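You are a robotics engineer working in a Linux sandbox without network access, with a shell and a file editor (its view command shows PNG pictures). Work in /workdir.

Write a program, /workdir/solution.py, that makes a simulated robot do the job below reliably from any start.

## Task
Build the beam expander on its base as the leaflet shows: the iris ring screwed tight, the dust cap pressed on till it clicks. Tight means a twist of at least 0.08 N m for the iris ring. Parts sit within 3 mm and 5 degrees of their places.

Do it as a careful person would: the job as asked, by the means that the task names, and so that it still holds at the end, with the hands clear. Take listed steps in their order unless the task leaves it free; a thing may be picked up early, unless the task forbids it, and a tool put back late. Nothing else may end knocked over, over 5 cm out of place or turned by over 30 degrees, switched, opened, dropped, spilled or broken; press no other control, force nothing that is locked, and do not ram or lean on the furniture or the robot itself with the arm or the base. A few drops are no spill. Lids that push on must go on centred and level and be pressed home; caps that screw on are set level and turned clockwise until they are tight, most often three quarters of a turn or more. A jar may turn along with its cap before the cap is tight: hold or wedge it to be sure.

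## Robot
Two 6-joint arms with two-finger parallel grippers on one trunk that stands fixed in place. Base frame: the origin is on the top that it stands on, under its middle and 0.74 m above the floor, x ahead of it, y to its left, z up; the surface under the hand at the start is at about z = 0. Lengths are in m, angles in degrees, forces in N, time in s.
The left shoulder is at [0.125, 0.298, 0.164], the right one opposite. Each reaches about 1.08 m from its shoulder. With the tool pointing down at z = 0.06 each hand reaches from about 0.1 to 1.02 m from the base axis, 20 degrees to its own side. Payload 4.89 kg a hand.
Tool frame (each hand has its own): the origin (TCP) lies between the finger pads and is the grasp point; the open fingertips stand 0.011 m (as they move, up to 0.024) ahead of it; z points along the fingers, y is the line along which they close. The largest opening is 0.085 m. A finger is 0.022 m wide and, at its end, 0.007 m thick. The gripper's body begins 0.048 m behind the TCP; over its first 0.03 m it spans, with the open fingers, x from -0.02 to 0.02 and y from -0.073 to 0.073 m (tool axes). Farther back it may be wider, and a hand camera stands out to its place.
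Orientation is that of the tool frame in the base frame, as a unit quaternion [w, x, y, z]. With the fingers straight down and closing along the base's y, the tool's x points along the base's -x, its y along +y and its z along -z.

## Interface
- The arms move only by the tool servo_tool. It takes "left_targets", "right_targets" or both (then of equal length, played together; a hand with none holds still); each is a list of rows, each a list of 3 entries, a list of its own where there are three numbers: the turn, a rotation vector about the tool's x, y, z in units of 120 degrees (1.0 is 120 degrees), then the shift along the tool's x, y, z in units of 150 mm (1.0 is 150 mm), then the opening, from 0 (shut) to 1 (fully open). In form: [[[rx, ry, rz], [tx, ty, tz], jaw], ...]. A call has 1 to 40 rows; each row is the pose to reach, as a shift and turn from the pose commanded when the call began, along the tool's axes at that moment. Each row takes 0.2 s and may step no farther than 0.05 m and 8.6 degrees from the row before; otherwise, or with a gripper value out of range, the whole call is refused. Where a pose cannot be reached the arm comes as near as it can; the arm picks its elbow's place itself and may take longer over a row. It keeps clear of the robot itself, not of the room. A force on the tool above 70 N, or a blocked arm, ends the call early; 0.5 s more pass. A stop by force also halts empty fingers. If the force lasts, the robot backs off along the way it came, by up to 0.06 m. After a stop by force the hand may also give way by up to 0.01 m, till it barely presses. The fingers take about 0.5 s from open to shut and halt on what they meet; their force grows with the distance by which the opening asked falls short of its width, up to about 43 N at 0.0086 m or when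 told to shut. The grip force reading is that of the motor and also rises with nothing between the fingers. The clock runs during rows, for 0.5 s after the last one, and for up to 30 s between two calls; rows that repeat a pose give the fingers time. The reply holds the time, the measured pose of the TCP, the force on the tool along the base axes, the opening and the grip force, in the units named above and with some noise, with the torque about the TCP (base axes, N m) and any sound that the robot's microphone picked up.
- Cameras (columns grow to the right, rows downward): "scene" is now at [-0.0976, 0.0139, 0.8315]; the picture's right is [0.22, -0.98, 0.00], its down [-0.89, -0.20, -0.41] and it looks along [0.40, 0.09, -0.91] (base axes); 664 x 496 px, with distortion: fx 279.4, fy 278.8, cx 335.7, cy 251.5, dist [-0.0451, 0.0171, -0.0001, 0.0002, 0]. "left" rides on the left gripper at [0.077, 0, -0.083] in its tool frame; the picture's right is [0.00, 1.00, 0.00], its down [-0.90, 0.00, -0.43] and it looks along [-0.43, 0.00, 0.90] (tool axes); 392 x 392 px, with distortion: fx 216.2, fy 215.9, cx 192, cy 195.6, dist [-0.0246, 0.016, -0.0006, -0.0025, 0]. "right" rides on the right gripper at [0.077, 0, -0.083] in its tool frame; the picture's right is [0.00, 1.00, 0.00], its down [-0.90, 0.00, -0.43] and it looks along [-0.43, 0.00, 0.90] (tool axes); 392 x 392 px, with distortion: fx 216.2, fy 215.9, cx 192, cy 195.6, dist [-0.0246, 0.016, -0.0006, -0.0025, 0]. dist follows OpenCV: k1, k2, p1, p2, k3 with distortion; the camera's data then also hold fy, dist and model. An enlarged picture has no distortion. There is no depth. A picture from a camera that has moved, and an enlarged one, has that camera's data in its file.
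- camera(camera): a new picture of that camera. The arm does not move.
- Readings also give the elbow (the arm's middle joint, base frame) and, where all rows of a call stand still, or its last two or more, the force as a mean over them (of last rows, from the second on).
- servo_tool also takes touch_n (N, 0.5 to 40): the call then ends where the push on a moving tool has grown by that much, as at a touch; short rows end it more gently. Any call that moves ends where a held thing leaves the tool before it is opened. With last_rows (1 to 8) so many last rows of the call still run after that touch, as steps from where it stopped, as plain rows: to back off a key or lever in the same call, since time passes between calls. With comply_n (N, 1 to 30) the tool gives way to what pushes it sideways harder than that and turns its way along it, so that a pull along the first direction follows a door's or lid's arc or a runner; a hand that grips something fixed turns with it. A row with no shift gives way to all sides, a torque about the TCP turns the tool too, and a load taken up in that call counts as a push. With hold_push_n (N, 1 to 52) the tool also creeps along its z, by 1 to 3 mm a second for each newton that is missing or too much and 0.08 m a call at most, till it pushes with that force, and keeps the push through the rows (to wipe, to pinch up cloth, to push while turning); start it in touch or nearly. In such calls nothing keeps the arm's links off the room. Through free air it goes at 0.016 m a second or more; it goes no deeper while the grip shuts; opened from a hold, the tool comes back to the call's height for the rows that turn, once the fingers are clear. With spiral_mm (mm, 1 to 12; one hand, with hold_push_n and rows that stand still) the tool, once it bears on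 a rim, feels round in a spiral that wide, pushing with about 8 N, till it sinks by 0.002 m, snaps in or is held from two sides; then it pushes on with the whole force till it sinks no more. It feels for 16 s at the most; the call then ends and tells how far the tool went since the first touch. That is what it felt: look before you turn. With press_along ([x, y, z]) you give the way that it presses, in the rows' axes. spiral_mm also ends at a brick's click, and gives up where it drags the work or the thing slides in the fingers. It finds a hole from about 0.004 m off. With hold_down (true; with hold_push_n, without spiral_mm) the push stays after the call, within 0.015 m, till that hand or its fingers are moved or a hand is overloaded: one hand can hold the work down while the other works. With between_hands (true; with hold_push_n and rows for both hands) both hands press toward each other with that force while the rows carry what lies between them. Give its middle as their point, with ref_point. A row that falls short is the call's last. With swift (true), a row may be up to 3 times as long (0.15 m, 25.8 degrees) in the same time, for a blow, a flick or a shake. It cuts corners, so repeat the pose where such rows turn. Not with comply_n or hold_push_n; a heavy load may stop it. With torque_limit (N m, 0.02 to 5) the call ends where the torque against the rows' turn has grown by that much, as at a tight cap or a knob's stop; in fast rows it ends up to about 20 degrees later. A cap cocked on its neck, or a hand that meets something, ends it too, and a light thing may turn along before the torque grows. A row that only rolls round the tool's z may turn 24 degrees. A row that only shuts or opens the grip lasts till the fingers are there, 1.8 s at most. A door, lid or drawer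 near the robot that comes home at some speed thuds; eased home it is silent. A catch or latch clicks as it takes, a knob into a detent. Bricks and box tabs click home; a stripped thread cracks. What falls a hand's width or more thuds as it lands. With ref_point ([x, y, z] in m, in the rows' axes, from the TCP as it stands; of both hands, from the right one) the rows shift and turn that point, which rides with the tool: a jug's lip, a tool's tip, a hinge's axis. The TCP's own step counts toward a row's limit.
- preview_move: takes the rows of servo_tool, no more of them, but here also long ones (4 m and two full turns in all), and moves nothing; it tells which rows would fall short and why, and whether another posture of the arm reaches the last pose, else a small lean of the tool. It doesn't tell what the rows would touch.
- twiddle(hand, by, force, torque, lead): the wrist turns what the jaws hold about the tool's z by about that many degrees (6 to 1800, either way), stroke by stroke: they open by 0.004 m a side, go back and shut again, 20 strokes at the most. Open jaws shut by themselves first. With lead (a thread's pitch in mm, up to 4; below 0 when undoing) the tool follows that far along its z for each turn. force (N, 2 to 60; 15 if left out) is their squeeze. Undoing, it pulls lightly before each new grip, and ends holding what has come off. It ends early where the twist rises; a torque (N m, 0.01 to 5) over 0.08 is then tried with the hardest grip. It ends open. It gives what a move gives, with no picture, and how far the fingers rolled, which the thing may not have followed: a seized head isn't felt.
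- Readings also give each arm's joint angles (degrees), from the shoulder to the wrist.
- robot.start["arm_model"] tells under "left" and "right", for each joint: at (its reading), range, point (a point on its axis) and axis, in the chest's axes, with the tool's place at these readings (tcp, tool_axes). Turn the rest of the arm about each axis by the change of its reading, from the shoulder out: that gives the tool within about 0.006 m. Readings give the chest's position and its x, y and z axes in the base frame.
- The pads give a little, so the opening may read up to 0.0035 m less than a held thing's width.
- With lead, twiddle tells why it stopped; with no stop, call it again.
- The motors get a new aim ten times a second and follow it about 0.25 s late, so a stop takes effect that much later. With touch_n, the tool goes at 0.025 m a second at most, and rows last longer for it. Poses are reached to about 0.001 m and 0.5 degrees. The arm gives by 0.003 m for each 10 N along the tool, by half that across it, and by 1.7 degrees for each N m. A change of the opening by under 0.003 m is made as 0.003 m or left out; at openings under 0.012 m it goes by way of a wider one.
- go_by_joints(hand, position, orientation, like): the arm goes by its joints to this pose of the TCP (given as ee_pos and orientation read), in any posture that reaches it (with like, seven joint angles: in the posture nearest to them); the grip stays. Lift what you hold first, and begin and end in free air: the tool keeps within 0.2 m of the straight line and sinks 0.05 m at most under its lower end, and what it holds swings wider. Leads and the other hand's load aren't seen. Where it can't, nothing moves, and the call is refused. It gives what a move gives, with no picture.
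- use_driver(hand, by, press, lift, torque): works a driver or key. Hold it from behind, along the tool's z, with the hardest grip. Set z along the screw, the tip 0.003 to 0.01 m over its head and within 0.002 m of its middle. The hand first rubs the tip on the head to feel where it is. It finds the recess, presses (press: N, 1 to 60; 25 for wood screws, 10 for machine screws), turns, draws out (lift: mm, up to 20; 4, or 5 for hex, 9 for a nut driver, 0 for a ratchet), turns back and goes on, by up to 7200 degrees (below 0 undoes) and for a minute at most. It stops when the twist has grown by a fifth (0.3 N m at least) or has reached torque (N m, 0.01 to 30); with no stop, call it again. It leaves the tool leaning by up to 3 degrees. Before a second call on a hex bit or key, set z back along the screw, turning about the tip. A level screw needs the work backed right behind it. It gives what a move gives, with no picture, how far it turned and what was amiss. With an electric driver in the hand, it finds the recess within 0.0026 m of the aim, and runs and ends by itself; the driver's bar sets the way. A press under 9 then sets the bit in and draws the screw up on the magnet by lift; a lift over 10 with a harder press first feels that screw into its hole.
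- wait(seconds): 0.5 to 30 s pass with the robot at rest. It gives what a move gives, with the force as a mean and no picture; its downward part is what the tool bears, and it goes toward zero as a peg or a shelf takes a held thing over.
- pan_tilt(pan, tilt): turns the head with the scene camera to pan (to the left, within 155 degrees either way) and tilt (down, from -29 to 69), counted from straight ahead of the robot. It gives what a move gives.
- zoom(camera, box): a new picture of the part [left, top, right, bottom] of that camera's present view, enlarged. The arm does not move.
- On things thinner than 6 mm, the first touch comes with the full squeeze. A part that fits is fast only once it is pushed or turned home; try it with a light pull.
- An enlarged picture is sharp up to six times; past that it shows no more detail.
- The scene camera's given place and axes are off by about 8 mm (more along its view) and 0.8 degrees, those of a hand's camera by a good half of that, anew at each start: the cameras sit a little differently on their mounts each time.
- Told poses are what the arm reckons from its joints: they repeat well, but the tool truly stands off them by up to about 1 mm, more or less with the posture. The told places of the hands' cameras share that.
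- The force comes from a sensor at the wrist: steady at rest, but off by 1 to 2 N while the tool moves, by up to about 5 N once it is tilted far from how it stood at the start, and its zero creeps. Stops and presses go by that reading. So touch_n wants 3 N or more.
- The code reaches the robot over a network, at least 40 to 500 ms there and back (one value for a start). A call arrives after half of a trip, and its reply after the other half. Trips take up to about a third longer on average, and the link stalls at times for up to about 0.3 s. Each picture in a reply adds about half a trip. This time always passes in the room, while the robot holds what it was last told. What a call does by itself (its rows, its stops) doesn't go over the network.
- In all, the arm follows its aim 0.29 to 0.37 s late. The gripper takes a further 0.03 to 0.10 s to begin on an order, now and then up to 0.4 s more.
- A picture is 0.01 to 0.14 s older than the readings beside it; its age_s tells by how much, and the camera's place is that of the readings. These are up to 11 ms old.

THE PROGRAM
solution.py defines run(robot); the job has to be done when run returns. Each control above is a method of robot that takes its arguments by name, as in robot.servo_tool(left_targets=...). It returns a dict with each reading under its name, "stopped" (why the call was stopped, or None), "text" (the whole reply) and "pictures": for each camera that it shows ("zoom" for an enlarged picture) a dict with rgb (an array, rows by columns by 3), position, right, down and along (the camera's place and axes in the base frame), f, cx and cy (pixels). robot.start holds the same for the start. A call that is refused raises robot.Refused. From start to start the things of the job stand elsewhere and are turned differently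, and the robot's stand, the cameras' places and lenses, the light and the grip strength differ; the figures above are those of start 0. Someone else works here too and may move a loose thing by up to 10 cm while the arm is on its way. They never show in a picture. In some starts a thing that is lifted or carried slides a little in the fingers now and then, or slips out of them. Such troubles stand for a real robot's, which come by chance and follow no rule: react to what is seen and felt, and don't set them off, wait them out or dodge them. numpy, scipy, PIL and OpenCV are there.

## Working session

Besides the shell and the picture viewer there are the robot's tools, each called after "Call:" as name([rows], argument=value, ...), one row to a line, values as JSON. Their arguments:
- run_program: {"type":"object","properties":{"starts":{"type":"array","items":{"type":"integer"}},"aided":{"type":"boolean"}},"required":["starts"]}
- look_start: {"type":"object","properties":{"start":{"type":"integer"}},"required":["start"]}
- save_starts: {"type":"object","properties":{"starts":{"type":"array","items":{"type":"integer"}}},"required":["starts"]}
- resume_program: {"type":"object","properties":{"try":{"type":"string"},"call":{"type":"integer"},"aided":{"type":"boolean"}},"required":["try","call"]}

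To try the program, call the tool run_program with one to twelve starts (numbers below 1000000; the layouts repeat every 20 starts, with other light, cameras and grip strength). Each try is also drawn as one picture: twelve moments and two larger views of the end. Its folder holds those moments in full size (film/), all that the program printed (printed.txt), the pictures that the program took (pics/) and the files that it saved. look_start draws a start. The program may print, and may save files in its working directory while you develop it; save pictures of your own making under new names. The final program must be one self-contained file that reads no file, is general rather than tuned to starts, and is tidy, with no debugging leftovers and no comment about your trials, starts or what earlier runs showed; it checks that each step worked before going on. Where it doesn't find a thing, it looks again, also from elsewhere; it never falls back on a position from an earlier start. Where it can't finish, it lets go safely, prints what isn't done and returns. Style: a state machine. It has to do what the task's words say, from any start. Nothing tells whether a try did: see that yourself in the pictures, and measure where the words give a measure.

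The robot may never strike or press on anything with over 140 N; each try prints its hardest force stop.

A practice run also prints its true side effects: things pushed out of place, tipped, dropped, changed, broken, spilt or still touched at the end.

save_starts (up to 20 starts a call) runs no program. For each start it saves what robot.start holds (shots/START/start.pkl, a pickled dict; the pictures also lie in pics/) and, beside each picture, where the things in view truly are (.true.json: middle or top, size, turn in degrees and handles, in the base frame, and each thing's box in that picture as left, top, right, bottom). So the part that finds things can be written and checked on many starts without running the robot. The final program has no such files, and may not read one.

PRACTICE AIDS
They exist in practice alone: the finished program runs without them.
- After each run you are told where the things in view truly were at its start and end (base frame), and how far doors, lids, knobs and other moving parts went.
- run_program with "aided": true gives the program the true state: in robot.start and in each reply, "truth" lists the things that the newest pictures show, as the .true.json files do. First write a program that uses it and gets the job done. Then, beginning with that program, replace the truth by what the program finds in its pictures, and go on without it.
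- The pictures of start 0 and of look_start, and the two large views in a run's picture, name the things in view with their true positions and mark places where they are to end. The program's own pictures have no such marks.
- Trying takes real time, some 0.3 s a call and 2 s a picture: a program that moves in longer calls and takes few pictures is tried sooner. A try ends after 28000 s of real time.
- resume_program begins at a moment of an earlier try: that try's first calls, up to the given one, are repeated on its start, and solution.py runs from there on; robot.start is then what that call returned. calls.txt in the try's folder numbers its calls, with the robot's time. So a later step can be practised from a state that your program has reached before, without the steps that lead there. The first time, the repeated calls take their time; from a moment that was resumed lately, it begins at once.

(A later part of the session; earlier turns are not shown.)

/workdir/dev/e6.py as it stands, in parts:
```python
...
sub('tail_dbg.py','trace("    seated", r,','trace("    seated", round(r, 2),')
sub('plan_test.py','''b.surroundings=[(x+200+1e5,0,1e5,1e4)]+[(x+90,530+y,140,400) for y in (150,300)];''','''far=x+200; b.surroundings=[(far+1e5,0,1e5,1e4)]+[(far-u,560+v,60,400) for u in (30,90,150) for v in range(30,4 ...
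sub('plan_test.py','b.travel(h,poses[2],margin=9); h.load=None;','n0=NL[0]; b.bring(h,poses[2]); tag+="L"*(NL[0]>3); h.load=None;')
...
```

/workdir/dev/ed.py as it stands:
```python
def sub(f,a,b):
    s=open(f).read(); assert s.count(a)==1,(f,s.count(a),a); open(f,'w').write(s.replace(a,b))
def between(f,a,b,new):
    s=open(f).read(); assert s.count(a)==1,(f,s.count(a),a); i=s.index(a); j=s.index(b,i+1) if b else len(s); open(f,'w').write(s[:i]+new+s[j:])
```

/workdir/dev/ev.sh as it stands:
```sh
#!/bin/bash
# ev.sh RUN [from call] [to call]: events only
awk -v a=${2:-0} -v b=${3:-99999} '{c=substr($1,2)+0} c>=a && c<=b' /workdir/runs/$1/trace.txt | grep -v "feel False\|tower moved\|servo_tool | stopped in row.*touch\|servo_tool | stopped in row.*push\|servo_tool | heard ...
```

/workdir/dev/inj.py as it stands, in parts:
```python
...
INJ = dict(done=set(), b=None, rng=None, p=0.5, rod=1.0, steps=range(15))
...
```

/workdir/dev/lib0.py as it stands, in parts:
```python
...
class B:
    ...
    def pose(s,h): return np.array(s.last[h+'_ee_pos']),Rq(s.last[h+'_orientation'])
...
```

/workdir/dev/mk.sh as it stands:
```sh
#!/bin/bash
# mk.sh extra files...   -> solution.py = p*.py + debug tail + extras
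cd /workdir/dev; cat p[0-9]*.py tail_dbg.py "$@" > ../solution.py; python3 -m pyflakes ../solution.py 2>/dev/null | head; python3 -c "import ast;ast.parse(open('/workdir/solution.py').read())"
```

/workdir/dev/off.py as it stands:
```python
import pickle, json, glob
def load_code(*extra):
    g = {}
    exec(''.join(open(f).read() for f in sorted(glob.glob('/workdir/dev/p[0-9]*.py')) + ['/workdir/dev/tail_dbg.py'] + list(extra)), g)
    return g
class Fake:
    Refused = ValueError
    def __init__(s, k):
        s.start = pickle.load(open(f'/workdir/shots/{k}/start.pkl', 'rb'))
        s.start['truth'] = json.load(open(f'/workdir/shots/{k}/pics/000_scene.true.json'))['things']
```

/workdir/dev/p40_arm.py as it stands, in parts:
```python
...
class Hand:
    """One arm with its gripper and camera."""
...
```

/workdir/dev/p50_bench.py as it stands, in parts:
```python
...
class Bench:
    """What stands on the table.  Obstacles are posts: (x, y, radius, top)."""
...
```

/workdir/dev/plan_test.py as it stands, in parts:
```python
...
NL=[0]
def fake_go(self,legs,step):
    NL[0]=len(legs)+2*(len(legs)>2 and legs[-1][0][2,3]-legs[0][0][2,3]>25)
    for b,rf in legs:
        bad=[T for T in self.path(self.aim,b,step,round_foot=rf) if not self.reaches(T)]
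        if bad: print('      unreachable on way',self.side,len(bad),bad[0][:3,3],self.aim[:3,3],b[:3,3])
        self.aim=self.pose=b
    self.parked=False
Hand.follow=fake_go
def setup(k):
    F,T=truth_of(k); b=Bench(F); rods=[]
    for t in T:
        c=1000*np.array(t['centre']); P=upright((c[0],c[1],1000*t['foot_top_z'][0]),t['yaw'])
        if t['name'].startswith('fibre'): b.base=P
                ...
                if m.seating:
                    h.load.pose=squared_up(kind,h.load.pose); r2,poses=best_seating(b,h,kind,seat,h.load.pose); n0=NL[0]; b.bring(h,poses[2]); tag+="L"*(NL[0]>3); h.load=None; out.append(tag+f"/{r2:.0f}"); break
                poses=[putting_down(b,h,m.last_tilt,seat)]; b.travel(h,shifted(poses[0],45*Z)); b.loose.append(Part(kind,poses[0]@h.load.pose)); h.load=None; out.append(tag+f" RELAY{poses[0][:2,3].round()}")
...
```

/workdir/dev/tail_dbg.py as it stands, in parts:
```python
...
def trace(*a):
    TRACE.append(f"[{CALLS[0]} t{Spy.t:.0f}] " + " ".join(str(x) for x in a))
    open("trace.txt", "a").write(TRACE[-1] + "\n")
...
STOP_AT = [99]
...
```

```bash
cd /workdir/dev; python3 - <<'EOF'
from ed import *
sub('plan_test.py','''    NL[0]=len(legs)+2*(len(legs)>2 and legs[-1][0][2,3]-legs[0][0][2,3]>25)
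''','')
sub('plan_test.py','tag+="L"*(NL[0]>3);','tag+="L"*(NL[0]==n0);')
sub('plan_test.py','Hand.follow=fake_go\n','''Hand.follow=fake_go
_tr=Bench.travel
def _tr2(s,*a,**k): NL[0]+=1; return _tr(s,*a,**k)
Bench.travel=_tr2
''')
EOF
(python3 plan_test.py 0 1 2 3 4 5 6 7 8 9 > /tmp/a.txt 2>&1 & python3 plan_test.py 10 11 12 13 14 15 16 17 18 19 > /tmp/b.txt 2>&1; wait; cat /tmp/a.txt /tmp/b.txt | cut -c1-420)
```

```text
0 gree:l0/75/16 shor:l0/23/16 cage:l0/19/16 cage:l0/17L/15 cage:l0/19L/15 cage:l0/74L/7 red :l43/35L/15 gold:l0/57L/16 long:r0/22L/15 blue:r0/70L/15 purp:r0/82L/15 shor:r0/29L/15 silv:l0/53L/16 iris:l0/37L/16 dust:l0/67L/16 19s
1 gree:r0/26/16 shor:r0/25/16 cage:r0/18L/16 cage:r0/18L/15 cage:r0/18L/15 cage:r0/74L/8 red :r43/20L/16 gold:l0/53L/16 long:l0/21L/16 blue:l0/25L/16 purp:l0/48L/16 shor:l0/66L/16 silv:r0/67L/15 iris:r0/19L/16 dust:r0/52L/16 18s
2 gree:l0/38/16 shor:l0/61/16 cage:l0/17L/16 cage:l0/18L/15 cage:l0/18L/15 cage:l0/74L/8 red :l43/28L/14 gold:l0/59L/15 long:l0/60L/15 blue:l0/52L/15 purp:l0/20L/15 shor:l0/11L/15 silv:l0/28L/15 iris:l0/70L/16 dust:l0/66L/16 20s
3 gree:r0/21/16 shor:r0/52/16 cage:r0/18L/16 cage:r0/19L/15 cage:r0/18L/16 cage:r15/75/9 red :r43/23L/16 gold:r0/24/16 long:r0/27L/16 blue:l0/77L/16 purp:l0/72L/16 shor:l0/17L/16 silv:l0/25/16 iris:l0/20L/16 dust:l0/44L/16 15s
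4 gree:r35/24 RELAY[ 459. -300.] gree:r0/82/16 shor:r0/56/16 cage:r0/18L/16 cage:r0/18L/15 cage:r0/18L/15 cage:r0/74L/8 red :r43/23/16 gold:l0/31L/15 long:l0/17L/15 blue:l0/28L/15 purp:l0/31/15 shor:l0/7L/15 silv:l0/21L/15 iris:l0/15L/16 dust:l0/18L/16 16s
5 gree:l0/51/16 shor:l0/47/16 cage:l0/18L/16 cage:l0/18L/15 cage:l0/18L/15 cage:l0/74L/8 red :l43/52/16 gold:l0/24L/15 long:r0/82L/15 blue:r0/52L/15 purp:r0/19/15 shor:r0/37L/15 silv:r0/65L/15 iris:r0/48/16 dust:r0/21/16 15s
6 - shor:r0/57/16 cage:r0/18/16 cage:r0/18L/16 cage:r0/18L/15 cage:r0/74L/7 red :r43/17L/15 gold:l0/18L/16 long:r0/31L/16 blue:r0/32L/16 purp:r0/20L/16 shor:r35/15 RELAY[184.  98.] shor:r0/34L/16 silv:l0/23L/16 iris:l0/68L/16 dust:l0/39L/16 21s
7 gree:r0/35/16 shor:r0/47/16 cage:r0/17L/16 cage:r0/18L/16 cage:r0/18L/15 cage:r0/74L/7 red :r43/43L/16 - long:r0/33L/16 blue:r20/19 RELAY[203.  93.] blue:r0/35/16 purp:r0/43/16 shor:r0/15L/16 silv:r0/55L/16 iris:l0/38L/16 dust:l0/18L/16 20s
8 gree:l0/37/16 shor:l0/63/16 cage:l0/19L/16 cage:l0/18L/15 cage:l0/18L/15 cage:l0/74L/8 red :l43/71L/16 gold:l0/24L/15 long:l0/23/15 blue:l0/31L/15 purp:l0/15/15 shor:r0/69L/15 silv:r0/45L/15 iris:r0/52L/16 dust:r0/23L/16 15s
9 gree:r0/52/16 shor:r0/35/16 cage:r0/18L/16 cage:r0/18L/16 cage:r0/18L/15 cage:r0/74L/7 red :r43/31L/16 gold:r0/19L/16 long:r0/36L/16 blue:r0/83L/16 purp:r0/31L/16 shor:r0/21/16 silv:r0/31L/16 iris:l0/58L/16 dust:l0/20L/16 21s
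10 gree:r0/37/16 shor:r0/23/16 cage:r0/18L/16 cage:r0/18L/15 cage:r0/66/15 cage:r0/74L/8 red :r43/18L/16 gold:r0/35L/15 long:r0/35L/15 blue:r20/51 RELAY[ 459. -300.] blue:r0/77L/15 purp:r0/82L/15 shor:r0/15L/15 silv:r0/27/15 iris:r0/37L/16 dust:r0/63L/16 15s
11 gree:r0/76/16 shor:r0/33/16 cage:r0/18L/16 cage:r0/18L/16 cage:r0/18L/15 cage:r0/60L/8 red :l43/70L/15 gold:l0/19L/15 long:l0/64L/15 blue:l0/25L/15 purp:l0/38/15 shor:l0/34L/15 silv:l0/25/15 iris:r35/42 RELAY[307. -39.] iris:r0/37L/16 dust:r0/67L/16 20s
12 gree:l0/60/16 shor:l0/16/16 cage:l0/18L/16 cage:l0/17L/16 cage:l0/18L/15 cage:l15/75L/9 red :l43/47/16 gold:l0/18L/16 long:l0/48L/16 blue:l0/76L/16 purp:l0/77L/16 shor:l0/20L/16 silv:l0/19L/16 iris:l0/76/16 dust:l0/69L/16 15s
13 gree:r0/33/16 shor:r0/19/16 cage:r0/17L/16 cage:r0/37L/16 cage:r0/18L/15 cage:r0/74L/7 red :r43/21L/16 gold:r0/17L/16 long:r0/42L/16 blue:l0/59L/16 purp:l0/64L/16 shor:r0/44L/16 silv:r0/65L/16 iris:r0/83L/16 dust:r0/21L/16 19s
14 gree:r0/37/16 shor:r0/28/16 cage:r0/18L/16 cage:r0/17L/16 cage:r0/68L/15 cage:r0/74L/7 red :r43/31L/16 gold:r0/23L/16 long:r0/25L/16 blue:r0/28L/16 purp:r0/77L/16 shor:r0/25/16 silv:r0/48L/16 iris:l0/45/16 dust:l0/60L/16 15s
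15 gree:r0/56/16 shor:r0/42/16 cage:r0/18L/16 cage:r0/18L/15 cage:r0/18L/16 cage:r0/62L/7 red :r43/37L/16 gold:r0/21L/16 long:r20/68 RELAY[289. -42.] long:r0/48L/16 blue:r0/44L/16 purp:r0/53L/16 shor:r0/75L/16 silv:r0/61L/16 iris:r0/83L/16 dust:r0/83L/16 20s
16 gree:r0/57/16 shor:r0/33/16 cage:r0/18L/16 cage:r0/19L/15 cage:r0/18L/16 cage:r0/74L/7 red :l43/17L/16 gold:l0/41L/15 long:l0/27L/15 blue:l0/63L/15 purp:l0/78L/15 shor:l0/21/15 silv:l0/22L/15 iris:l0/53L/16 dust:l0/77/16 15s
17 gree:l20/21 RELAY[214. 116.] gree:l0/64/16 shor:l0/36/16 cage:l0/18/16 cage:l0/17L/16 cage:l0/18L/15 cage:l0/74L/7 red :l43/19/15 gold:l0/31L/16 long:l0/34/16 blue:l0/65L/16 purp:l0/53L/16 shor:l0/20/16 silv:r0/28L/15 iris:r0/61L/16 dust:r0/21L/16 21s
18 gree:r0/36/16 shor:r0/36/16 cage:r0/17L/16 cage:r0/36L/15 cage:r0/18L/16 cage:r0/74L/7 red :r43/20L/16 gold:r0/51L/16 long:r0/14/16 blue:l0/66L/16 purp:l0/76L/16 shor:l0/29/16 silv:r0/64L/16 iris:r0/83L/16 dust:r35/13 RELAY[ 308. -162.] dust:r0/82L/16 22s
19 gree:l0/41/16 shor:l0/30/16 cage:l0/18L/16 cage:l0/18L/15 cage:l0/19L/15 cage:l0/74L/8 red :l43/26/16 gold:r0/39L/15 long:r0/49L/15 blue:r0/28/15 purp:r0/31/15 shor:r0/76L/15 silv:r0/26L/15 iris:r0/49L/16 dust:r0/7L/16 15s
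```

```bash
cd /workdir/dev; cat > r.py <<'EOF'
RESUME = "/workdir/runs/036_start41/state140.pkl"
STOP_AT[0] = 3
_gbf = Hand.grip_by_feel
def gbf(self, part):
    so = self.set_opening
    def so2(o): so(o); trace("      open", round(o, 1), round(self.opening, 1), self.pose[:3, 3], self.force)
    self.set_opening = so2
    try: _gbf(self, part)
    finally: del self.set_opening
Hand.grip_by_feel = gbf
EOF
./mk.sh r.py
```

```text
(no output)
```

Call:
resume_program(try="runs/036_start41", call=140, aided=true)

```text
start 41: the program ran to its end; ended at 388 s after 43 calls; force stops 0; side effects: none; picture: runs/038_start41/film.png
truly, at the start (base frame, m): fibre port base middle [0.183, 0.041, 0.027], turned 24.0 degrees; cage rod middle [0.356, 0.291, 0.067], turned -99.0 degrees; cage rod middle [0.351, 0.257, 0.067], turned -99.0 degrees; cage rod middle [0.345, 0.224, 0.067], turned -99.0 degrees; cage rod middle [0.34, 0.19, 0.067], turned -99.0 degrees; green lens cell middle [0.12, -0.107, 0.007], turned -17.0 degrees; short lens tube middle [0.384, 0.102, 0.008], turned -152.0 degrees; red cage plate middle [0.244, 0.218, 0.006], turned 65.0 degrees; gold waveplate cell middle [0.145, -0.245, 0.007], turned 112.0 degrees; long lens tube middle [0.241, -0.396, 0.015], turned 12.0 degrees; blue cage plate middle [0.332, -0.002, 0.006], turned 162.0 degrees; purple lens cell middle [0.313, -0.168, 0.007], turned -54.0 degrees; short lens tube middle [0.338, -0.081, 0.008], turned 101.0 degrees; silver end plate middle [0.17, 0.236, 0.01], turned 78.0 degrees; iris ring middle [0.44, -0.123, 0.011], turned 101.0 degrees; dust cap middle [0.19, -0.133, 0.007], turned -92.0 degrees
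truly, at the end (base frame, m): fibre port base middle [0.183, 0.041, 0.027], turned 24.0 degrees; cage rod middle [0.19, 0.06, 0.089], turned 130.0 degrees; cage rod middle [0.375, -0.265, 0.003], turned 150.0 degrees; green lens cell middle [0.183, 0.041, 0.056], turned -23.0 degrees; short lens tube middle [0.183, 0.04, 0.062], turned -142.0 degrees; red cage plate middle [0.244, 0.218, 0.006], turned 65.0 degrees; gold waveplate cell middle [0.145, -0.245, 0.007], turned 112.0 degrees; long lens tube middle [0.241, -0.396, 0.015], turned 12.0 degrees; blue cage plate middle [0.332, -0.002, 0.006], turned 162.0 degrees; purple lens cell middle [0.313, -0.168, 0.007], turned -54.0 degrees; short lens tube middle [0.338, -0.081, 0.008], turned 101.0 degrees; silver end plate middle [0.17, 0.236, 0.01], turned 78.0 degrees; iris ring middle [0.44, -0.123, 0.011], turned 101.0 degrees; dust cap middle [0.19, -0.133, 0.007], turned -92.0 degrees; rod stand middle [0.348, 0.241, 0.013], turned -99.0 degrees; expander leaflet middle [0.592, -0.028, 0.133], turned -90.0 degrees
calls 183 looks 10 MB 160 cpu 6
```

```bash
cd /workdir/dev; cat ../runs/038_start41/trace.txt | cut -c1-230| sed -E 's/loose \[.*\] base \[[^]]*\] /loose.. /'
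```

```text
[140 t293] RESCUE 2 cage rod left
[144 t307]     feel False to goal [ 0.51 -0.24  0.34] F [-0.4 -0.5 -0.2]
[145 t308]       open 26.0 26.5 [94.6 61.8 27.9] [-0.5 -0.3 -0.1]
[146 t310]       open 22.5 22.3 [94.6 61.8 27.9] [-0.5 -0.6 -0.2]
[147 t311]       open 19.0 19.1 [94.6 61.8 27.9] [-0.4 -0.7 -0.2]
[148 t312]       open 15.5 15.2 [94.6 61.8 27.9] [-0.3 -0.7  0.1]
[149 t313]       open 12.0 12.4 [94.6 61.8 27.9] [-0.2 -0.6 -0.2]
[150 t315]       open 8.5 8.5 [94.6 61.8 27.9] [-0.4 -0.5  0.1]
[151 t316]       open 5.0 6.0 [94.6 61.8 27.9] [-0.2 -0.5 -0.5]
[152 t318]       open 1.5 6.0 [94.6 61.8 27.9] [-0.5 -0.7 -0.1]
[153 t320]     rescued left [94.57 61.81 27.88] yaw 10 tilt 20 w 6.0
[153 t320] PUT_DOWN 2 cage rod left
[157 t334]     feel True to goal [0.3 0.2 4.6] F [ 0.7  0.3 -0.1]
[159 t338] PLAN 2 cage rod left
[159 t338]     move left [359.33 291.42  66.5 ] pitch 0 yaw 66 tilt 0 0 seat cpu 2.9
[159 t338] PICK 2 cage rod left
[164 t354]     feel False to goal [-0.33 -0.25 -0.46] F [-0.2  0.1  0.7]
[168 t359] CARRY 2 cage rod left
[170 t367]     load moved [-0.   -0.06  0.2 ] [ 0.  0. -0.] mid in tool [-0.06 -0.06 58.54]
[171 t367]     tower moved [-0.15 -0.74  0.05] -0.27
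[176 t371]     foot moved [-0.3   0.01 -0.  ]
[178 t375]     feel False to goal [ 0.26 -0.26  0.12] F [-0.2 -0.4  0.2]
[178 t375] INSERT 2 cage rod left
[179 t382]     feel True to goal [-0.04  0.14  3.92] F [-0.3  0.   0.9]
[181 t386] CHECK 2 cage rod left
[183 t388]     seated 0.94 {'ROD': 0.95}
[183 t388] PLAN 3 cage rod left
```

```bash
cd /workdir/dev; cat > r.py <<'EOF'
INJ.update(steps=range(2, 6), rod=0.75)
STOP_AT[0] = 6
EOF
./mk.sh inj.py r.py
```

```text
(no output)
```

Call:
run_program(starts=[47,48,49,50], aided=true)

```text
start 47: the program ran to its end; ended at 518 s after 271 calls; force stops 0; side effects: none; picture: runs/039_start47/film.png
truly, at the start (base frame, m): fibre port base middle [0.161, -0.045, 0.027], turned -104.0 degrees; cage rod middle [0.3, 0.145, 0.067], turned -82.0 degrees; cage rod middle [0.305, 0.112, 0.067], turned -82.0 degrees; cage rod middle [0.31, 0.078, 0.067], turned -82.0 degrees; cage rod middle [0.315, 0.044, 0.067], turned -82.0 degrees; green lens cell middle [0.307, -0.253, 0.007], turned 35.0 degrees; short lens tube middle [0.431, 0.234, 0.008], turned -103.0 degrees; red cage plate middle [0.111, 0.146, 0.006], turned 96.0 degrees; long lens tube middle [0.381, -0.243, 0.015], turned 5.0 degrees; blue cage plate middle [0.449, -0.339, 0.006], turned 28.0 degrees; purple lens cell middle [0.265, -0.136, 0.007], turned -110.0 degrees; short lens tube middle [0.309, -0.063, 0.008], turned -67.0 degrees; silver end plate middle [0.253, 0.35, 0.01], turned 100.0 degrees; iris ring middle [0.179, -0.269, 0.011], turned -122.0 degrees; dust cap middle [0.387, 0.009, 0.007], turned -17.0 degrees; expander leaflet middle [0.537, -0.067, 0.133], turned -89.0 degrees
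truly, at the end (base frame, m): fibre port base middle [0.161, -0.045, 0.027], turned -104.0 degrees; cage rod middle [0.172, -0.063, 0.089], turned -119.0 degrees; cage rod middle [0.179, -0.034, 0.089], turned -89.0 degrees; cage rod middle [0.143, -0.056, 0.089], turned -93.0 degrees; cage rod middle [0.15, -0.027, 0.089], turned 121.0 degrees; green lens cell middle [0.161, -0.045, 0.056], turned 96.0 degrees; short lens tube middle [0.431, 0.234, 0.008], turned -103.0 degrees; red cage plate middle [0.111, 0.146, 0.006], turned 96.0 degrees; gold waveplate cell middle [0.105, -0.284, 0.007], turned 81.0 degrees; long lens tube middle [0.381, -0.243, 0.015], turned 5.0 degrees; blue cage plate middle [0.449, -0.339, 0.006], turned 28.0 degrees; purple lens cell middle [0.265, -0.136, 0.007], turned -110.0 degrees; short lens tube middle [0.161, -0.045, 0.062], turned -37.0 degrees; silver end plate middle [0.253, 0.35, 0.01], turned 100.0 degrees; iris ring middle [0.179, -0.269, 0.011], turned -122.0 degrees; dust cap middle [0.387, 0.009, 0.007], turned -17.0 degrees
the cage rod was let fall
the fingers did not get the cage rod
calls 271 looks 70 MB 446 cpu 72

start 48: the program ran to its end; ended at 1562 s after 675 calls; force stops 0; side effects: none; picture: runs/039_start48/film.png
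truly, at the start (base frame, m): fibre port base middle [0.305, 0.08, 0.027], turned -90.0 degrees; cage rod middle [0.377, 0.346, 0.067], turned -61.0 degrees; cage rod middle [0.393, 0.316, 0.067], turned -61.0 degrees; cage rod middle [0.409, 0.286, 0.067], turned -61.0 degrees; cage rod middle [0.426, 0.256, 0.067], turned -61.0 degrees; green lens cell middle [0.229, -0.019, 0.007], turned -114.0 degrees; short lens tube middle [0.173, 0.237, 0.008], turned 173.0 degrees; red cage plate middle [0.378, 0.451, 0.006], turned -113.0 degrees; gold waveplate cell middle [0.321, -0.067, 0.007], turned -157.0 degrees; long lens tube middle [0.415, 0.062, 0.015], turned -141.0 degrees; blue cage plate middle [0.398, -0.048, 0.006], turned -156.0 degrees; purple lens cell middle [0.285, 0.174, 0.007], turned -155.0 degrees; short lens tube middle [0.255, -0.164, 0.008], turned -110.0 degrees; silver end plate middle [0.302, 0.272, 0.01], turned 151.0 degrees; iris ring middle [0.316, -0.237, 0.011], turned 66.0 degrees; dust cap middle [0.152, 0.051, 0.007], turned -130.0 degrees
truly, at the end (base frame, m): fibre port base middle [0.305, 0.08, 0.027], turned -90.0 degrees; cage rod middle [0.376, 0.346, 0.067], turned -62.0 degrees; cage rod middle [0.349, 0.196, 0.063], turned -104.0 degrees; cage rod middle [0.32, 0.065, 0.089], turned -45.0 degrees; cage rod middle [0.385, 0.125, 0.003], turned 171.0 degrees; green lens cell middle [0.305, 0.08, 0.056], turned -115.0 degrees; short lens tube middle [0.173, 0.237, 0.008], turned 173.0 degrees; red cage plate middle [0.378, 0.451, 0.006], turned -113.0 degrees; gold waveplate cell middle [0.321, -0.067, 0.007], turned -157.0 degrees; long lens tube middle [0.415, 0.062, 0.015], turned -141.0 degrees; blue cage plate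 middle [0.398, -0.048, 0.006], turned -156.0 degrees; purple lens cell middle [0.285, 0.174, 0.007], turned -155.0 degrees; short lens tube middle [0.305, 0.08, 0.062], turned -95.0 degrees; silver end plate middle [0.302, 0.272, 0.01], turned 151.0 degrees; iris ring middle [0.316, -0.237, 0.011], turned 66.0 degrees; dust cap middle [0.152, 0.051, 0.007], turned -130.0 degrees
the cage rod slipped out of the fingers
the cage rod was let fall
there is no way to take the fallen cage rod
the right arm has no clear way
the right arm has no clear way
the cage rod is nowhere to be seen
the right arm has no clear way
not done: cage rod
not done: cage rod
not done: cage rod
not done: red cage plate
not done: gold waveplate cell
not done: long lens tube
not done: blue cage plate
not done: purple lens cell
not done: short lens tube
not done: silver end plate
not done: iris ring
not done: dust cap
calls 675 looks 207 MB 502 cpu 191

start 49: the program ran to its end; ended at 761 s after 401 calls; force stops 0; side effects: none; picture: runs/039_start49/film.png
truly, at the start (base frame, m): fibre port base middle [0.23, 0.086, 0.027], turned -118.0 degrees; cage rod middle [0.361, 0.295, 0.067], turned -75.0 degrees; cage rod middle [0.37, 0.262, 0.067], turned -75.0 degrees; cage rod middle [0.379, 0.229, 0.067], turned -75.0 degrees; cage rod middle [0.388, 0.196, 0.067], turned -75.0 degrees; green lens cell middle [0.439, -0.301, 0.007], turned -108.0 degrees; short lens tube middle [0.343, 0.032, 0.008], turned -10.0 degrees; red cage plate middle [0.14, 0.225, 0.006], turned 118.0 degrees; gold waveplate cell middle [0.304, -0.18, 0.007], turned -180.0 degrees; long lens tube middle [0.213, -0.104, 0.015], turned 24.0 degrees; blue cage plate middle [0.298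, -0.106, 0.006], turned 91.0 degrees; purple lens cell middle [0.407, 0.08, 0.007], turned 85.0 degrees; short lens tube middle [0.337, 0.109, 0.008], turned -94.0 degrees; silver end plate middle [0.211, 0.313, 0.01], turned 169.0 degrees; iris ring middle [0.124, -0.184, 0.011], turned -112.0 degrees; dust cap middle [0.442, -0.153, 0.007], turned -110.0 degrees
truly, at the end (base frame, m): fibre port base middle [0.23, 0.086, 0.027], turned -118.0 degrees; cage rod middle [0.224, 0.106, 0.089], turned 137.0 degrees; cage rod middle [0.21, 0.08, 0.089], turned -14.0 degrees; cage rod middle [0.251, 0.092, 0.089], turned -133.0 degrees; cage rod middle [0.236, 0.066, 0.089], turned -105.0 degrees; green lens cell middle [0.23, 0.086, 0.056], turned -40.0 degrees; short lens tube middle [0.23, 0.086, 0.062], turned 6.0 degrees; red cage plate middle [0.14, 0.225, 0.006], turned 118.0 degrees; gold waveplate cell middle [0.304, -0.18, 0.007], turned -180.0 degrees; long lens tube middle [0.213, -0.104, 0.015], turned 24.0 degrees; blue cage plate middle [0.298, -0.106, 0.006], turned 91.0 degrees; purple lens cell middle [0.407, 0.08, 0.007], turned 85.0 degrees; short lens tube middle [0.337, 0.109, 0.008], turned -94.0 degrees; silver end plate middle [0.211, 0.313, 0.01], turned 169.0 degrees; iris ring middle [0.124, -0.184, 0.011], turned -112.0 degrees; dust cap middle [0.442, -0.153, 0.007], turned -110.0 degrees
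the cage rod was let fall
the cage rod was let fall
the cage rod slipped out of the fingers
the cage rod was let fall
the cage rod was let fall
calls 401 looks 80 MB 452 cpu 116

start 50: the program ran to its end; ended at 791 s after 372 calls; force stops 0; side effects: exp rod3 is still touched; picture: runs/039_start50/film.png
truly, at the start (base frame, m): fibre port base middle [0.242, 0.084, 0.027], turned -176.0 degrees; cage rod middle [0.403, 0.193, 0.067], turned -115.0 degrees; cage rod middle [0.388, 0.162, 0.067], turned -115.0 degrees; cage rod middle [0.374, 0.131, 0.067], turned -115.0 degrees; cage rod middle [0.359, 0.1, 0.067], turned -115.0 degrees; green lens cell middle [0.386, -0.253, 0.007], turned -140.0 degrees; short lens tube middle [0.364, 0.012, 0.008], turned -102.0 degrees; red cage plate middle [0.124, -0.074, 0.006], turned 81.0 degrees; gold waveplate cell middle [0.312, -0.242, 0.007], turned -105.0 degrees; long lens tube middle [0.306, -0.126, 0.015], turned -177.0 degrees; blue cage plate middle [0.332, -0.434, 0.006], turned 163.0 degrees; purple lens cell middle [0.374, -0.152, 0.007], turned 14.0 degrees; short lens tube middle [0.135, -0.151, 0.008], turned -54.0 degrees; silver end plate middle [0.214, 0.207, 0.01], turned -116.0 degrees; iris ring middle [0.344, -0.323, 0.011], turned 50.0 degrees; dust cap middle [0.256, -0.157, 0.007], turned -103.0 degrees
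truly, at the end (base frame, m): fibre port base middle [0.242, 0.084, 0.027], turned -176.0 degrees; cage rod middle [0.256, 0.1, 0.089], turned 109.0 degrees; cage rod middle [0.228, 0.068, 0.089], turned -116.0 degrees; cage rod middle [0.258, 0.07, 0.089], turned -161.0 degrees; cage rod middle [0.26, 0.089, 0.252], turned 27.0 degrees; green lens cell middle [0.242, 0.084, 0.056], turned -92.0 degrees; short lens tube middle [0.364, 0.012, 0.008], turned -102.0 degrees; red cage plate middle [0.124, -0.074, 0.006], turned 81.0 degrees; gold waveplate cell middle [0.312, -0.242, 0.007], turned -105.0 degrees; long lens tube middle [0.306, -0.126, 0.015], turned -177.0 degrees; purple lens cell middle [0.374, -0.152, 0.007], turned 14.0 degrees; short lens tube middle [0.242, 0.084, 0.062], turned -51.0 degrees; iris ring middle [0.344, -0.323, 0.011], turned 50.0 degrees; dust cap middle [0.256, -0.157, 0.007], turned -103.0 degrees; rod stand middle [0.381, 0.147, 0.013], turned -115.0 degrees; expander leaflet middle [0.561, -0.045, 0.133], turned -89.0 degrees
the cage rod was let fall
the cage rod was let fall
the right arm fell short of its goal
the right arm fell short of its goal
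the right arm has no clear way
the right arm fell short of its goal
the right arm has no clear way
the right arm fell short of its goal
the right arm has no clear way
the right arm fell short of its goal
the right arm has no clear way
the right arm fell short of its goal
the right arm has no clear way
the right arm fell short of its goal
the right arm has no clear way
the right arm fell short of its goal
the right arm has no clear way
the right arm fell short of its goal
the right arm has no clear way
the right arm fell short of its goal
the right arm has no clear way
the right arm fell short of its goal
the right arm has no clear way
the right arm fell short of its goal
the right arm has no clear way
the right arm fell short of its goal
the right arm has no clear way
the right arm fell short of its goal
the right arm has no clear way
the right arm fell short of its goal
the right arm has no clear way
the right arm fell short of its goal
not done: cage rod
not done: red cage plate
not done: gold waveplate cell
not done: long lens tube
not done: blue cage plate
not done: purple lens cell
not done: short lens tube
not done: silver end plate
not done: iris ring
not done: dust cap
the right arm has no clear way
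calls 372 looks 80 MB 441 cpu 87
```

```bash
cd /workdir/dev; for r in 47 49; do echo == $r; ./ev.sh 039_start$r 95 9999 "XXX" | cut -c1-170; done; echo == 50;  ./ev.sh 039_start50 95 300 XXX | cut -c1-200 | head -70
```

```text
== 47
[99] load moved [ 0.22 -0.15 -0. ] [-0.25 -0.22 -0. ] mid in tool [-0.46 -0.12 20.93]
[103] feel True to goal [0.09 0.62 4.05] F [ 0.8 -0.4 0.9]
[107] seated 0.76 {'tower': 0.69, 'SHORT_TUBE': 0.77}
[107] move right [301.85 145.52 66.5 ] pitch 0 yaw 83 tilt 0 0 seat cpu 5.6
[117] load moved [-0. -0.14 -0.32] [-0. 0. -0.] mid in tool [-0.14 -0.14 59.06]
[123] foot moved [0.4 0.01 0. ]
[126] feel True to goal [0.3 0.18 4.28] F [ 0.4 -0.2 0.5]
[130] seated 0.83 {'ROD': 0.83}
[130] move right [306.73 111.88 66.5 ] pitch 0 yaw 83 tilt 0 0 seat cpu 3.8
[140] load moved [ 0. -0.16 -0.11] [-0. 0. -0.] mid in tool [ 0.13 -0.16 59.32]
[146] foot moved [ 0.1 0. -0. ]
[150] feel True to goal [0.53 0.04 4.37] F [0.7 0.3 0.9]
[154] seated 0.95 {'ROD': 0.95}
[154] move right [311.6 78.23 66.5 ] pitch 0 yaw 83 tilt 0 0 seat cpu 2.6
[164] INJECT carry part at [274.24 46.8 45.9 ]
[164] TROUBLE Dropped('the cage rod was let fall') at [274.5 47.3 167.1]
[186] truth [[172, -63, 89, 0], [179, -34, 89, 0], [218, 54, 3, 90], [315, 44, 67, 0]]
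[186] loose.. missing [] strays []
[186] move left [316.64 44.6 66.5 ] pitch 0 yaw -36 tilt 0 0 seat cpu 1.7
[198] load moved [-0.01 0.07 -0.06] [ 0. -0. -0.] mid in tool [ 0.05 0.07 59.31]
[204] foot moved [-0. 0. -0.]
[208] feel True to goal [ 0.36 -0.36 4.06] F [-0.4 -0.1 1.2]
[212] seated 0.94 {'ROD': 0.96}
[212] move left [221.2 54.86 3. ] pitch 90 yaw 11 tilt -8 82 seat cpu 0.4
[221] TROUBLE Trouble('the fingers did not get the cage rod') at [215.8 52.6 31.1]
[242] loose.. missing [] strays []
[242] move left [222.25 49.97 3. ] pitch 90 yaw -169 tilt -8 82 seat cpu 0.4
[256] load moved [0. 0.97 0.01] [-0. -0. -0.] mid in tool [-0.83 0.97 24.19]
[259] feel True to goal [-0.27 0.01 32.28] F [-2.6 1.2 1.9]
[260] load moved [-0. 0.13 0.01] [ 0. 0. -0.] mid in tool [-0.82 1.1 24.19]
[262] load moved [-0. 0. -0.01] [ 0. -0. -0.] mid in tool [-0.82 1.1 24.19]
[263] feel True to goal [ 0.72 -0.28 3.99] F [-2.5 1.3 2. ]
[265] INSPECT 5 cage rod left
[267] seated 0.82 {'ROD': 0.83}
[269] seated 0.91 {'ROD': 0.91}
[271] seated 0.91 {'ROD': 0.92}
== 49
[98] feel True to goal [-0.07 0.27 1.59] F [-0.1 0.1 0.6]
[102] seated 0.85 {'tower': 0.72, 'SHORT_TUBE': 0.85}
[102] move right [387.9 196.37 66.5 ] pitch 0 yaw -269 tilt 0 0 seat cpu 3.9
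[111] INJECT pick part at [388.34 195.66 49.56]
[111] TROUBLE Dropped('the cage rod was let fall') at [388.5 196. 170.7]
[133] truth [[361, 295, 67, 0], [370, 262, 67, 0], [379, 229, 67, 0], [387, 197, 67, 0]]
[133] loose.. missing [] strays []
[133] move right [387.52 196.26 66.5 ] pitch 0 yaw -270 tilt 0 0 seat cpu 3.5
[145] load moved [-0.01 -0.22 0.03] [-0. 0. -0.] mid in tool [ 0.45 -0.22 60.15]
[151] foot moved [ 0.1 0. -0. ]
[154] feel True to goal [0.53 0.71 3.61] F [ 0.5 -0.2 0.5]
[158] seated 0.87 {'ROD': 0.87}
[158] move right [378.44 229.03 66.5 ] pitch 0 yaw -240 tilt 0 0 seat cpu 2.7
[167] INJECT pick part at [379.43 228.94 49.66]
[167] TROUBLE Dropped('the cage rod was let fall') at [379.3 228.5 171.5]
[189] truth [[361, 295, 67, 0], [370, 262, 67, 0], [379, 229, 67, 0], [236, 66, 89, 0]]
[189] loose.. missing [] strays []
[189] move left [378.18 228.96 66.5 ] pitch 0 yaw -60 tilt 0 0 seat cpu 2.7
[201] load moved [0.01 0.12 0.43] [0. 0. 0.] mid in tool [ 0.4 0.12 58.83]
[207] foot moved [ 0.3 0. -0. ]
[211] feel True to goal [ 0.13 -0.18 4.55] F [-0.7 -0.3 0.8]
[215] seated 0.94 {'ROD': 0.94}
[215] move left [369.26 261.76 66.5 ] pitch 0 yaw -60 tilt 0 0 seat cpu 1.8
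[223] servo_tool | stopped in row 6 (left hand): the held thing left the tool; the commanded pose is now the measured one
[223] TROUBLE Dropped('the cage rod slipped out of the fingers') at [369.3 261.8 169.7]
[245] truth [[360, 295, 67, 0], [369, 262, 67, 0], [251, 92, 89, 0], [236, 66, 89, 0]]
[245] loose.. missing [] strays []
[245] move left [368.84 261.93 66.5 ] pitch 0 yaw -59 tilt 0 0 seat cpu 1.8
[257] INJECT carry part at [307.09 184.9 52.5 ]
[257] TROUBLE Dropped('the cage rod was let fall') at [307.5 184.6 173.5]
[279] truth [[361, 295, 67, 0], [274, 159, 12, 82], [251, 92, 89, 0], [236, 66, 89, 0]]
[279] loose.. missing ['cage rod'] strays [('cage', 486, -159, 1989), ('cage', 322, 605, 1113), ('cage', 271, 612, 1237), ('cage', 287, 169, 1264)]
[279] INSPECT 4 cage rod left
[283] seated 0.06 {'ROD': 0.06}
[283] SEARCH 4 cage rod right
[285] loose.. missing ['cage rod'] strays [('cage', 287, 169, 1443)]
[285] RESCUE 4 cage rod right
[300] rescued right [284.97 169.35 25.73] yaw -140 tilt 0 w 5.6
[300] PUT_DOWN 4 cage rod right
[303] load moved [-0.04 -1.66 2.62] [ 0.01 -1.97 -0.27] mid in tool [-1.32 -0.66 22.23]
[305] feel True to goal [ 0.34 -0.41 4.64] F [0.6 0.2 0.4]
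[307] INSPECT 4 cage rod right
[309] seated 0.02 {'ROD': 0.02}
[309] SEARCH 4 cage rod right
[318] loose.. missing [] strays []
[318] move right [361.04 294.02 66.5 ] pitch 0 yaw -60 tilt 15 15 seat cpu 1.4
[329] load moved [ 0. -0.18 -0.95] [-0. -0. -0.] mid in tool [-12.25 -0.17 61.13]
[335] foot moved [-0.29 -0.01 -0.08]
[339] feel True to goal [0.25 0.11 4.06] F [1.2 0.2 0.2]
[343] seated 0.91 {'ROD': 0.91}
[343] move right [ 450. -300. 3.] pitch 90 yaw 0 tilt 0 90 seat cpu 0.2
[353] INJECT carry part at [357.36 12.08 47.47]
[353] TROUBLE Dropped('the cage rod was let fall') at [322. -39.6 69.6]
[375] truth [[224, 106, 89, 0], [365, -120, 3, 90], [251, 92, 89, 0], [236, 66, 89, 0]]
[375] loose.. missing [] strays []
[375] move left [ 368.11 -119.79 3. ] pitch 90 yaw 38 tilt 0 90 seat cpu 0.3
[389] load moved [ 0. 0.26 -0.44] [0. 0. 0.] mid in tool [-1.07 0.26 22.13]
[393] feel True to goal [ 0.16 -0.28 4.34] F [ 1.8 -0.3 -1.1]
[395] INSPECT 5 cage rod left
[397] seated 0.87 {'ROD': 0.87}
[399] seated 0.89 {'ROD': 0.89}
[401] seated 0.83 {'ROD': 0.84}
== 50
[96] feel True to goal [0.84 0.22 4.17] F [-0.4 -0.6 0.7]
[100] seated 0.76 {'tower': 0.71, 'SHORT_TUBE': 0.76}
[100] move right [389.3 161.75 66.5 ] pitch 0 yaw 49 tilt 0 0 seat cpu 5.5
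[110] load moved [-0. 0.14 0.04] [ 0. -0. -0.] mid in tool [ 0.08 0.14 58.99]
[116] foot moved [-0. 0. 0.]
[119] feel True to goal [0.02 0.48 3.92] F [ 0.1 -0.3 1.1]
[123] seated 0.87 {'ROD': 0.88}
[123] move right [374.65 131.07 66.5 ] pitch 0 yaw 49 tilt 0 0 seat cpu 4.1
[132] INJECT pick part at [372.92 130.85 49.17]
[132] TROUBLE Dropped('the cage rod was let fall') at [373.2 130.5 170.7]
[151] truth [[403, 193, 67, 0], [228, 68, 89, 0], [374, 131, 67, 0], [359, 100, 67, 0]]
[151] loose.. missing [] strays []
[151] move right [374.62 131.13 66.5 ] pitch 0 yaw 50 tilt 0 0 seat cpu 3.9
[163] load moved [-0.01 0.12 0.21] [-0. -0. -0.] mid in tool [ 0. 0.12 59.27]
[169] foot moved [-0. -0. 0.]
[173] feel True to goal [-0.11 0.62 3.59] F [ 0.2 -0.1 0.8]
[177] seated 0.83 {'ROD': 0.83}
[177] move right [360.02 100.43 66.5 ] pitch 0 yaw 50 tilt 0 0 seat cpu 2.8
[188] INJECT carry part at [253.54 125.05 173.78]
[188] TROUBLE Dropped('the cage rod was let fall') at [253.7 124.8 295.4]
[207] truth [[403, 193, 67, 0], [228, 68, 89, 0], [258, 70, 89, 0], [201, 187, 3, 90]]
[207] loose.. missing ['cage rod'] strays [('cage', 476, 560, 997), ('cage', 369, 559, 546), ('cage', 163, 202, 676)]
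[207] INSPECT 4 cage rod right
[211] seated 0.01 {'ROD': 0.01}
[211] SEARCH 4 cage rod right
[213] loose.. missing ['cage rod'] strays [('cage', 164, 203, 703)]
[213] RESCUE 4 cage rod right
[226] rescued right [155.83 206.26 24.84] yaw -10 tilt 0 w 6.0
[226] PUT_DOWN 4 cage rod right
[230] feel True to goal [-0.13 0.2 4.09] F [ 0.2 -0.2 1.2]
[232] move right [403.94 192.48 66.5 ] pitch 0 yaw 49 tilt 0 0 seat cpu 1.8
[242] load moved [-0. 0.13 -1.05] [-0. 0. 0.] mid in tool [ 0.1 0.13 60.22]
[248] foot moved [0.1 0. 0. ]
[252] feel True to goal [0.05 0.29 4.48] F [ 0.2 -0.2 0.8]
[256] seated 0.97 {'ROD': 0.97}
[256] move right [390. 300. 3.] pitch 90 yaw -20 tilt 0 90 seat cpu 0.3
[267] servo_tool | right hand out of reach, approached as far as the arm can: row 28 (row 28: joint 5 at its end (1 is at the shoulder); short by 0.002 m and 3.0 degrees)
[267] TROUBLE OutOfReach('the right arm fell short of its goal') at [240. 94.2 235.2]
[272] servo_tool | right hand out of reach, approached as far as the arm can: row 28 (row 28: joint 5 at its end (1 is at the shoulder); short by 0.002 m and 3.0 degrees)
[272] TROUBLE OutOfReach('the right arm fell short of its goal') at [240.9 94.4 235.9]
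[274] PUT_BACK 5 cage rod right
[274] TROUBLE OutOfReach('the right arm has no clear way') at [241.1 94.7 280. ]
[279] servo_tool | right hand out of reach, approached as far as the arm can: row 28 (row 28: joint 5 at its end (1 is at the shoulder); short by 0.002 m and 3.0 degrees)
[279] TROUBLE OutOfReach('the right arm fell short of its goal') at [240.5 94.6 235.8]
[281] PUT_BACK 5 cage rod right
[281] TROUBLE OutOfReach('the right arm has no clear way') at [240.4 93.9 279.7]
[286] servo_tool | right hand out of reach, approached as far as the arm can: row 28 (row 28: joint 5 at its end (1 is at the shoulder); short by 0.001 m and 3.0 degrees)
[286] TROUBLE OutOfReach('the right arm fell short of its goal') at [240.5 94.9 236.4]
[288] PUT_BACK 5 cage rod right
[288] TROUBLE OutOfReach('the right arm has no clear way') at [240.1 94. 280.3]
[293] servo_tool | right hand out of reach, approached as far as the arm can: row 28 (row 28: joint 5 at its end (1 is at the shoulder); short by 0.001 m and 3.0 degrees)
[293] TROUBLE OutOfReach('the right arm fell short of its goal') at [240.7 94.7 236.5]
[295] PUT_BACK 5 cage rod right
[295] TROUBLE OutOfReach('the right arm has no clear way') at [240.8 94.7 279.4]
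[300] servo_tool | right hand out of reach, approached as far as the arm can: row 28 (row 28: joint 5 at its end (1 is at the shoulder); short by 0.001 m and 3.0 degrees)
[300] TROUBLE OutOfReach('the right arm fell short of its goal') at [240.9 94.5 236.9]
```

```bash
cd /workdir/dev; ./ev.sh 039_start48 95 9999 | cut -c1-190 | head -120
```

```text
[102] seated 0.68 {'tower': 0.71, 'SHORT_TUBE': 0.68}
[102] move right [431.21 260.71 66.5 ] pitch 0 yaw -62 tilt 15 15 seat cpu 3.7
[111] servo_tool | stopped in row 17 (right hand): the held thing left the tool; the commanded pose is now the measured one
[111] TROUBLE Dropped('the cage rod slipped out of the fingers') at [379.1 186.7 167.9]
[133] truth [[377, 346, 67, 0], [393, 316, 67, 0], [409, 286, 67, 0], [385, 125, 3, 90]]
[133] loose.. missing [] strays []
[133] move left [415.17 290.61 66.5 ] pitch 0 yaw -47 tilt 0 0 seat cpu 2.9
[151] foot moved [-0.1 0. -0. ]
[158] seated 0.83 {'ROD': 0.83}
[158] move left [398.98 320.51 66.5 ] pitch 0 yaw -47 tilt 0 0 seat cpu 1.9
[168] INJECT carry part at [347.81 197.14 165.57]
[168] TROUBLE Dropped('the cage rod was let fall') at [348.5 197.4 287.4]
[190] truth [[376, 346, 67, 0], [349, 196, 63, 0], [320, 65, 89, 0], [385, 125, 3, 90]]
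[190] loose.. missing ['cage rod'] strays [('cage', 481, -27, 1680), ('cage', 391, 161, 828)]
[190] INSPECT 3 cage rod left
[194] seated 0.06 {'ROD': 0.06}
[194] SEARCH 3 cage rod left
[221] loose.. missing ['cage rod'] strays [('cage', 480, -26, 2604)]
[221] RESCUE 3 cage rod left
[223] INSPECT 3 cage rod left
[225] seated 0.03 {'ROD': 0.07}
[225] SEARCH 3 cage rod left
[229] loose.. missing ['cage rod'] strays [('cage', 482, -26, 2914)]
[229] RESCUE 3 cage rod left
[232] INSPECT 3 cage rod left
[234] seated 0.01 {'ROD': 0.02}
[234] SEARCH 3 cage rod left
[238] loose.. missing ['cage rod'] strays [('cage', 480, -26, 2662)]
[238] RESCUE 3 cage rod left
[240] INSPECT 3 cage rod left
[243] seated 0.07 {'ROD': 0.09}
[243] SEARCH 3 cage rod left
[248] loose.. missing ['cage rod'] strays [('cage', 482, -26, 3004)]
[248] RESCUE 3 cage rod left
[250] INSPECT 3 cage rod left
[252] seated 0.0 {'ROD': 0.1}
[252] SEARCH 3 cage rod left
[269] loose.. missing ['cage rod'] strays [('cage', 503, 279, 2253)]
[269] RESCUE 3 cage rod left
[271] INSPECT 3 cage rod left
[273] seated 0.02 {'ROD': 0.02}
[273] SEARCH 3 cage rod left
[294] loose.. missing ['cage rod'] strays [('cage', 482, -26, 2675)]
[294] RESCUE 3 cage rod left
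[297] INSPECT 3 cage rod left
[299] seated 0.03 {'ROD': 0.1}
[299] SEARCH 3 cage rod left
[322] loose.. missing ['cage rod'] strays [('cage', 501, 277, 2577)]
[322] RESCUE 3 cage rod right
[324] TROUBLE Trouble('there is no way to take the fallen cage rod') at [328.5 277.2 174.2]
[346] truth [[376, 346, 67, 0], [349, 196, 63, 0], [320, 65, 89, 0], [385, 125, 3, 90]]
[346] loose.. missing ['cage rod'] strays [('cage', 481, -27, 1679), ('cage', 391, 161, 826)]
[346] INSPECT 3 cage rod right
[350] seated 0.01 {'ROD': 0.02}
[350] SEARCH 3 cage rod right
[362] loose.. missing [] strays []
[362] move right [376.21 345.73 66.5 ] pitch 0 yaw -62 tilt 30 30 seat cpu 1.6
[362] TROUBLE OutOfReach('the right arm has no clear way') at [180.1 186.6 174.9]
[384] truth [[376, 346, 67, 0], [349, 196, 63, 0], [320, 65, 89, 0], [385, 125, 3, 90]]
[384] loose.. missing ['cage rod'] strays [('cage', 481, -27, 1685), ('cage', 391, 161, 823)]
[384] INSPECT 3 cage rod right
[388] seated 0.0 {'ROD': 0.17}
[388] SEARCH 3 cage rod right
[413] loose.. missing ['cage rod'] strays [('cage', 479, -30, 1398)]
[413] RESCUE 3 cage rod right
[415] INSPECT 3 cage rod right
[418] seated 0.04 {'ROD': 0.08}
[418] SEARCH 3 cage rod right
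[423] loose.. missing ['cage rod'] strays [('cage', 479, -27, 1594)]
[423] RESCUE 3 cage rod right
[426] INSPECT 3 cage rod right
[428] seated 0.16 {'ROD': 0.23}
[428] SEARCH 3 cage rod right
[432] loose.. missing ['cage rod'] strays [('cage', 481, -26, 2663)]
[432] RESCUE 3 cage rod right
[435] INSPECT 3 cage rod right
[437] seated 0.02 {'ROD': 0.02}
[437] SEARCH 3 cage rod right
[442] loose.. missing ['cage rod'] strays [('cage', 482, -25, 2504)]
[442] RESCUE 3 cage rod right
[445] INSPECT 3 cage rod right
[447] seated 0.0 {'ROD': 0.09}
[447] SEARCH 3 cage rod right
[452] loose.. missing ['cage rod'] strays [('cage', 483, -26, 2840)]
[452] RESCUE 3 cage rod right
[454] INSPECT 3 cage rod right
[456] seated 0.03 {'ROD': 0.03}
[456] SEARCH 3 cage rod right
[461] loose.. missing ['cage rod'] strays [('cage', 482, -25, 2398)]
[461] RESCUE 3 cage rod right
[464] INSPECT 3 cage rod right
[466] seated 0.02 {'ROD': 0.02}
[466] SEARCH 3 cage rod right
[487] loose.. missing [] strays []
[487] move right [408.96 285.84 66.5 ] pitch 0 yaw -77 tilt 15 15 seat cpu 2.5
[487] TROUBLE OutOfReach('the right arm has no clear way') at [440.9 248.1 223.3]
[510] truth [[376, 346, 67, 0], [349, 196, 63, 0], [320, 65, 89, 0], [385, 125, 3, 90]]
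[510] loose.. missing ['cage rod'] strays [('cage', 481, -27, 1685), ('cage', 391, 161, 824)]
[510] INSPECT 3 cage rod right
[514] seated 0.06 {'ROD': 0.08}
[514] SEARCH 3 cage rod left
[520] loose.. missing ['cage rod'] strays [('cage', 505, 308, 2244)]
[520] RESCUE 3 cage rod left
[523] INSPECT 3 cage rod left
[526] seated 0.02 {'ROD': 0.06}
[526] SEARCH 3 cage rod left
[544] loose.. missing ['cage rod'] strays [('cage', 226, 345, 698)]
[544] RESCUE 3 cage rod left
[546] INSPECT 3 cage rod left
[548] seated 0.2 {'ROD': 0.27}
[548] SEARCH 3 cage rod left
[552] loose.. missing ['cage rod'] strays [('cage', 59, 270, 1654)]
[552] RESCUE 3 cage rod left
[554] INSPECT 3 cage rod left
[556] seated 0.06 {'ROD': 0.09}
[556] SEARCH 3 cage rod left
[558] loose.. missing ['cage rod'] strays [('cage', 136, 285, 2192)]
[558] RESCUE 3 cage rod left
[560] INSPECT 3 cage rod left
[563] seated 0.04 {'ROD': 0.1}
```

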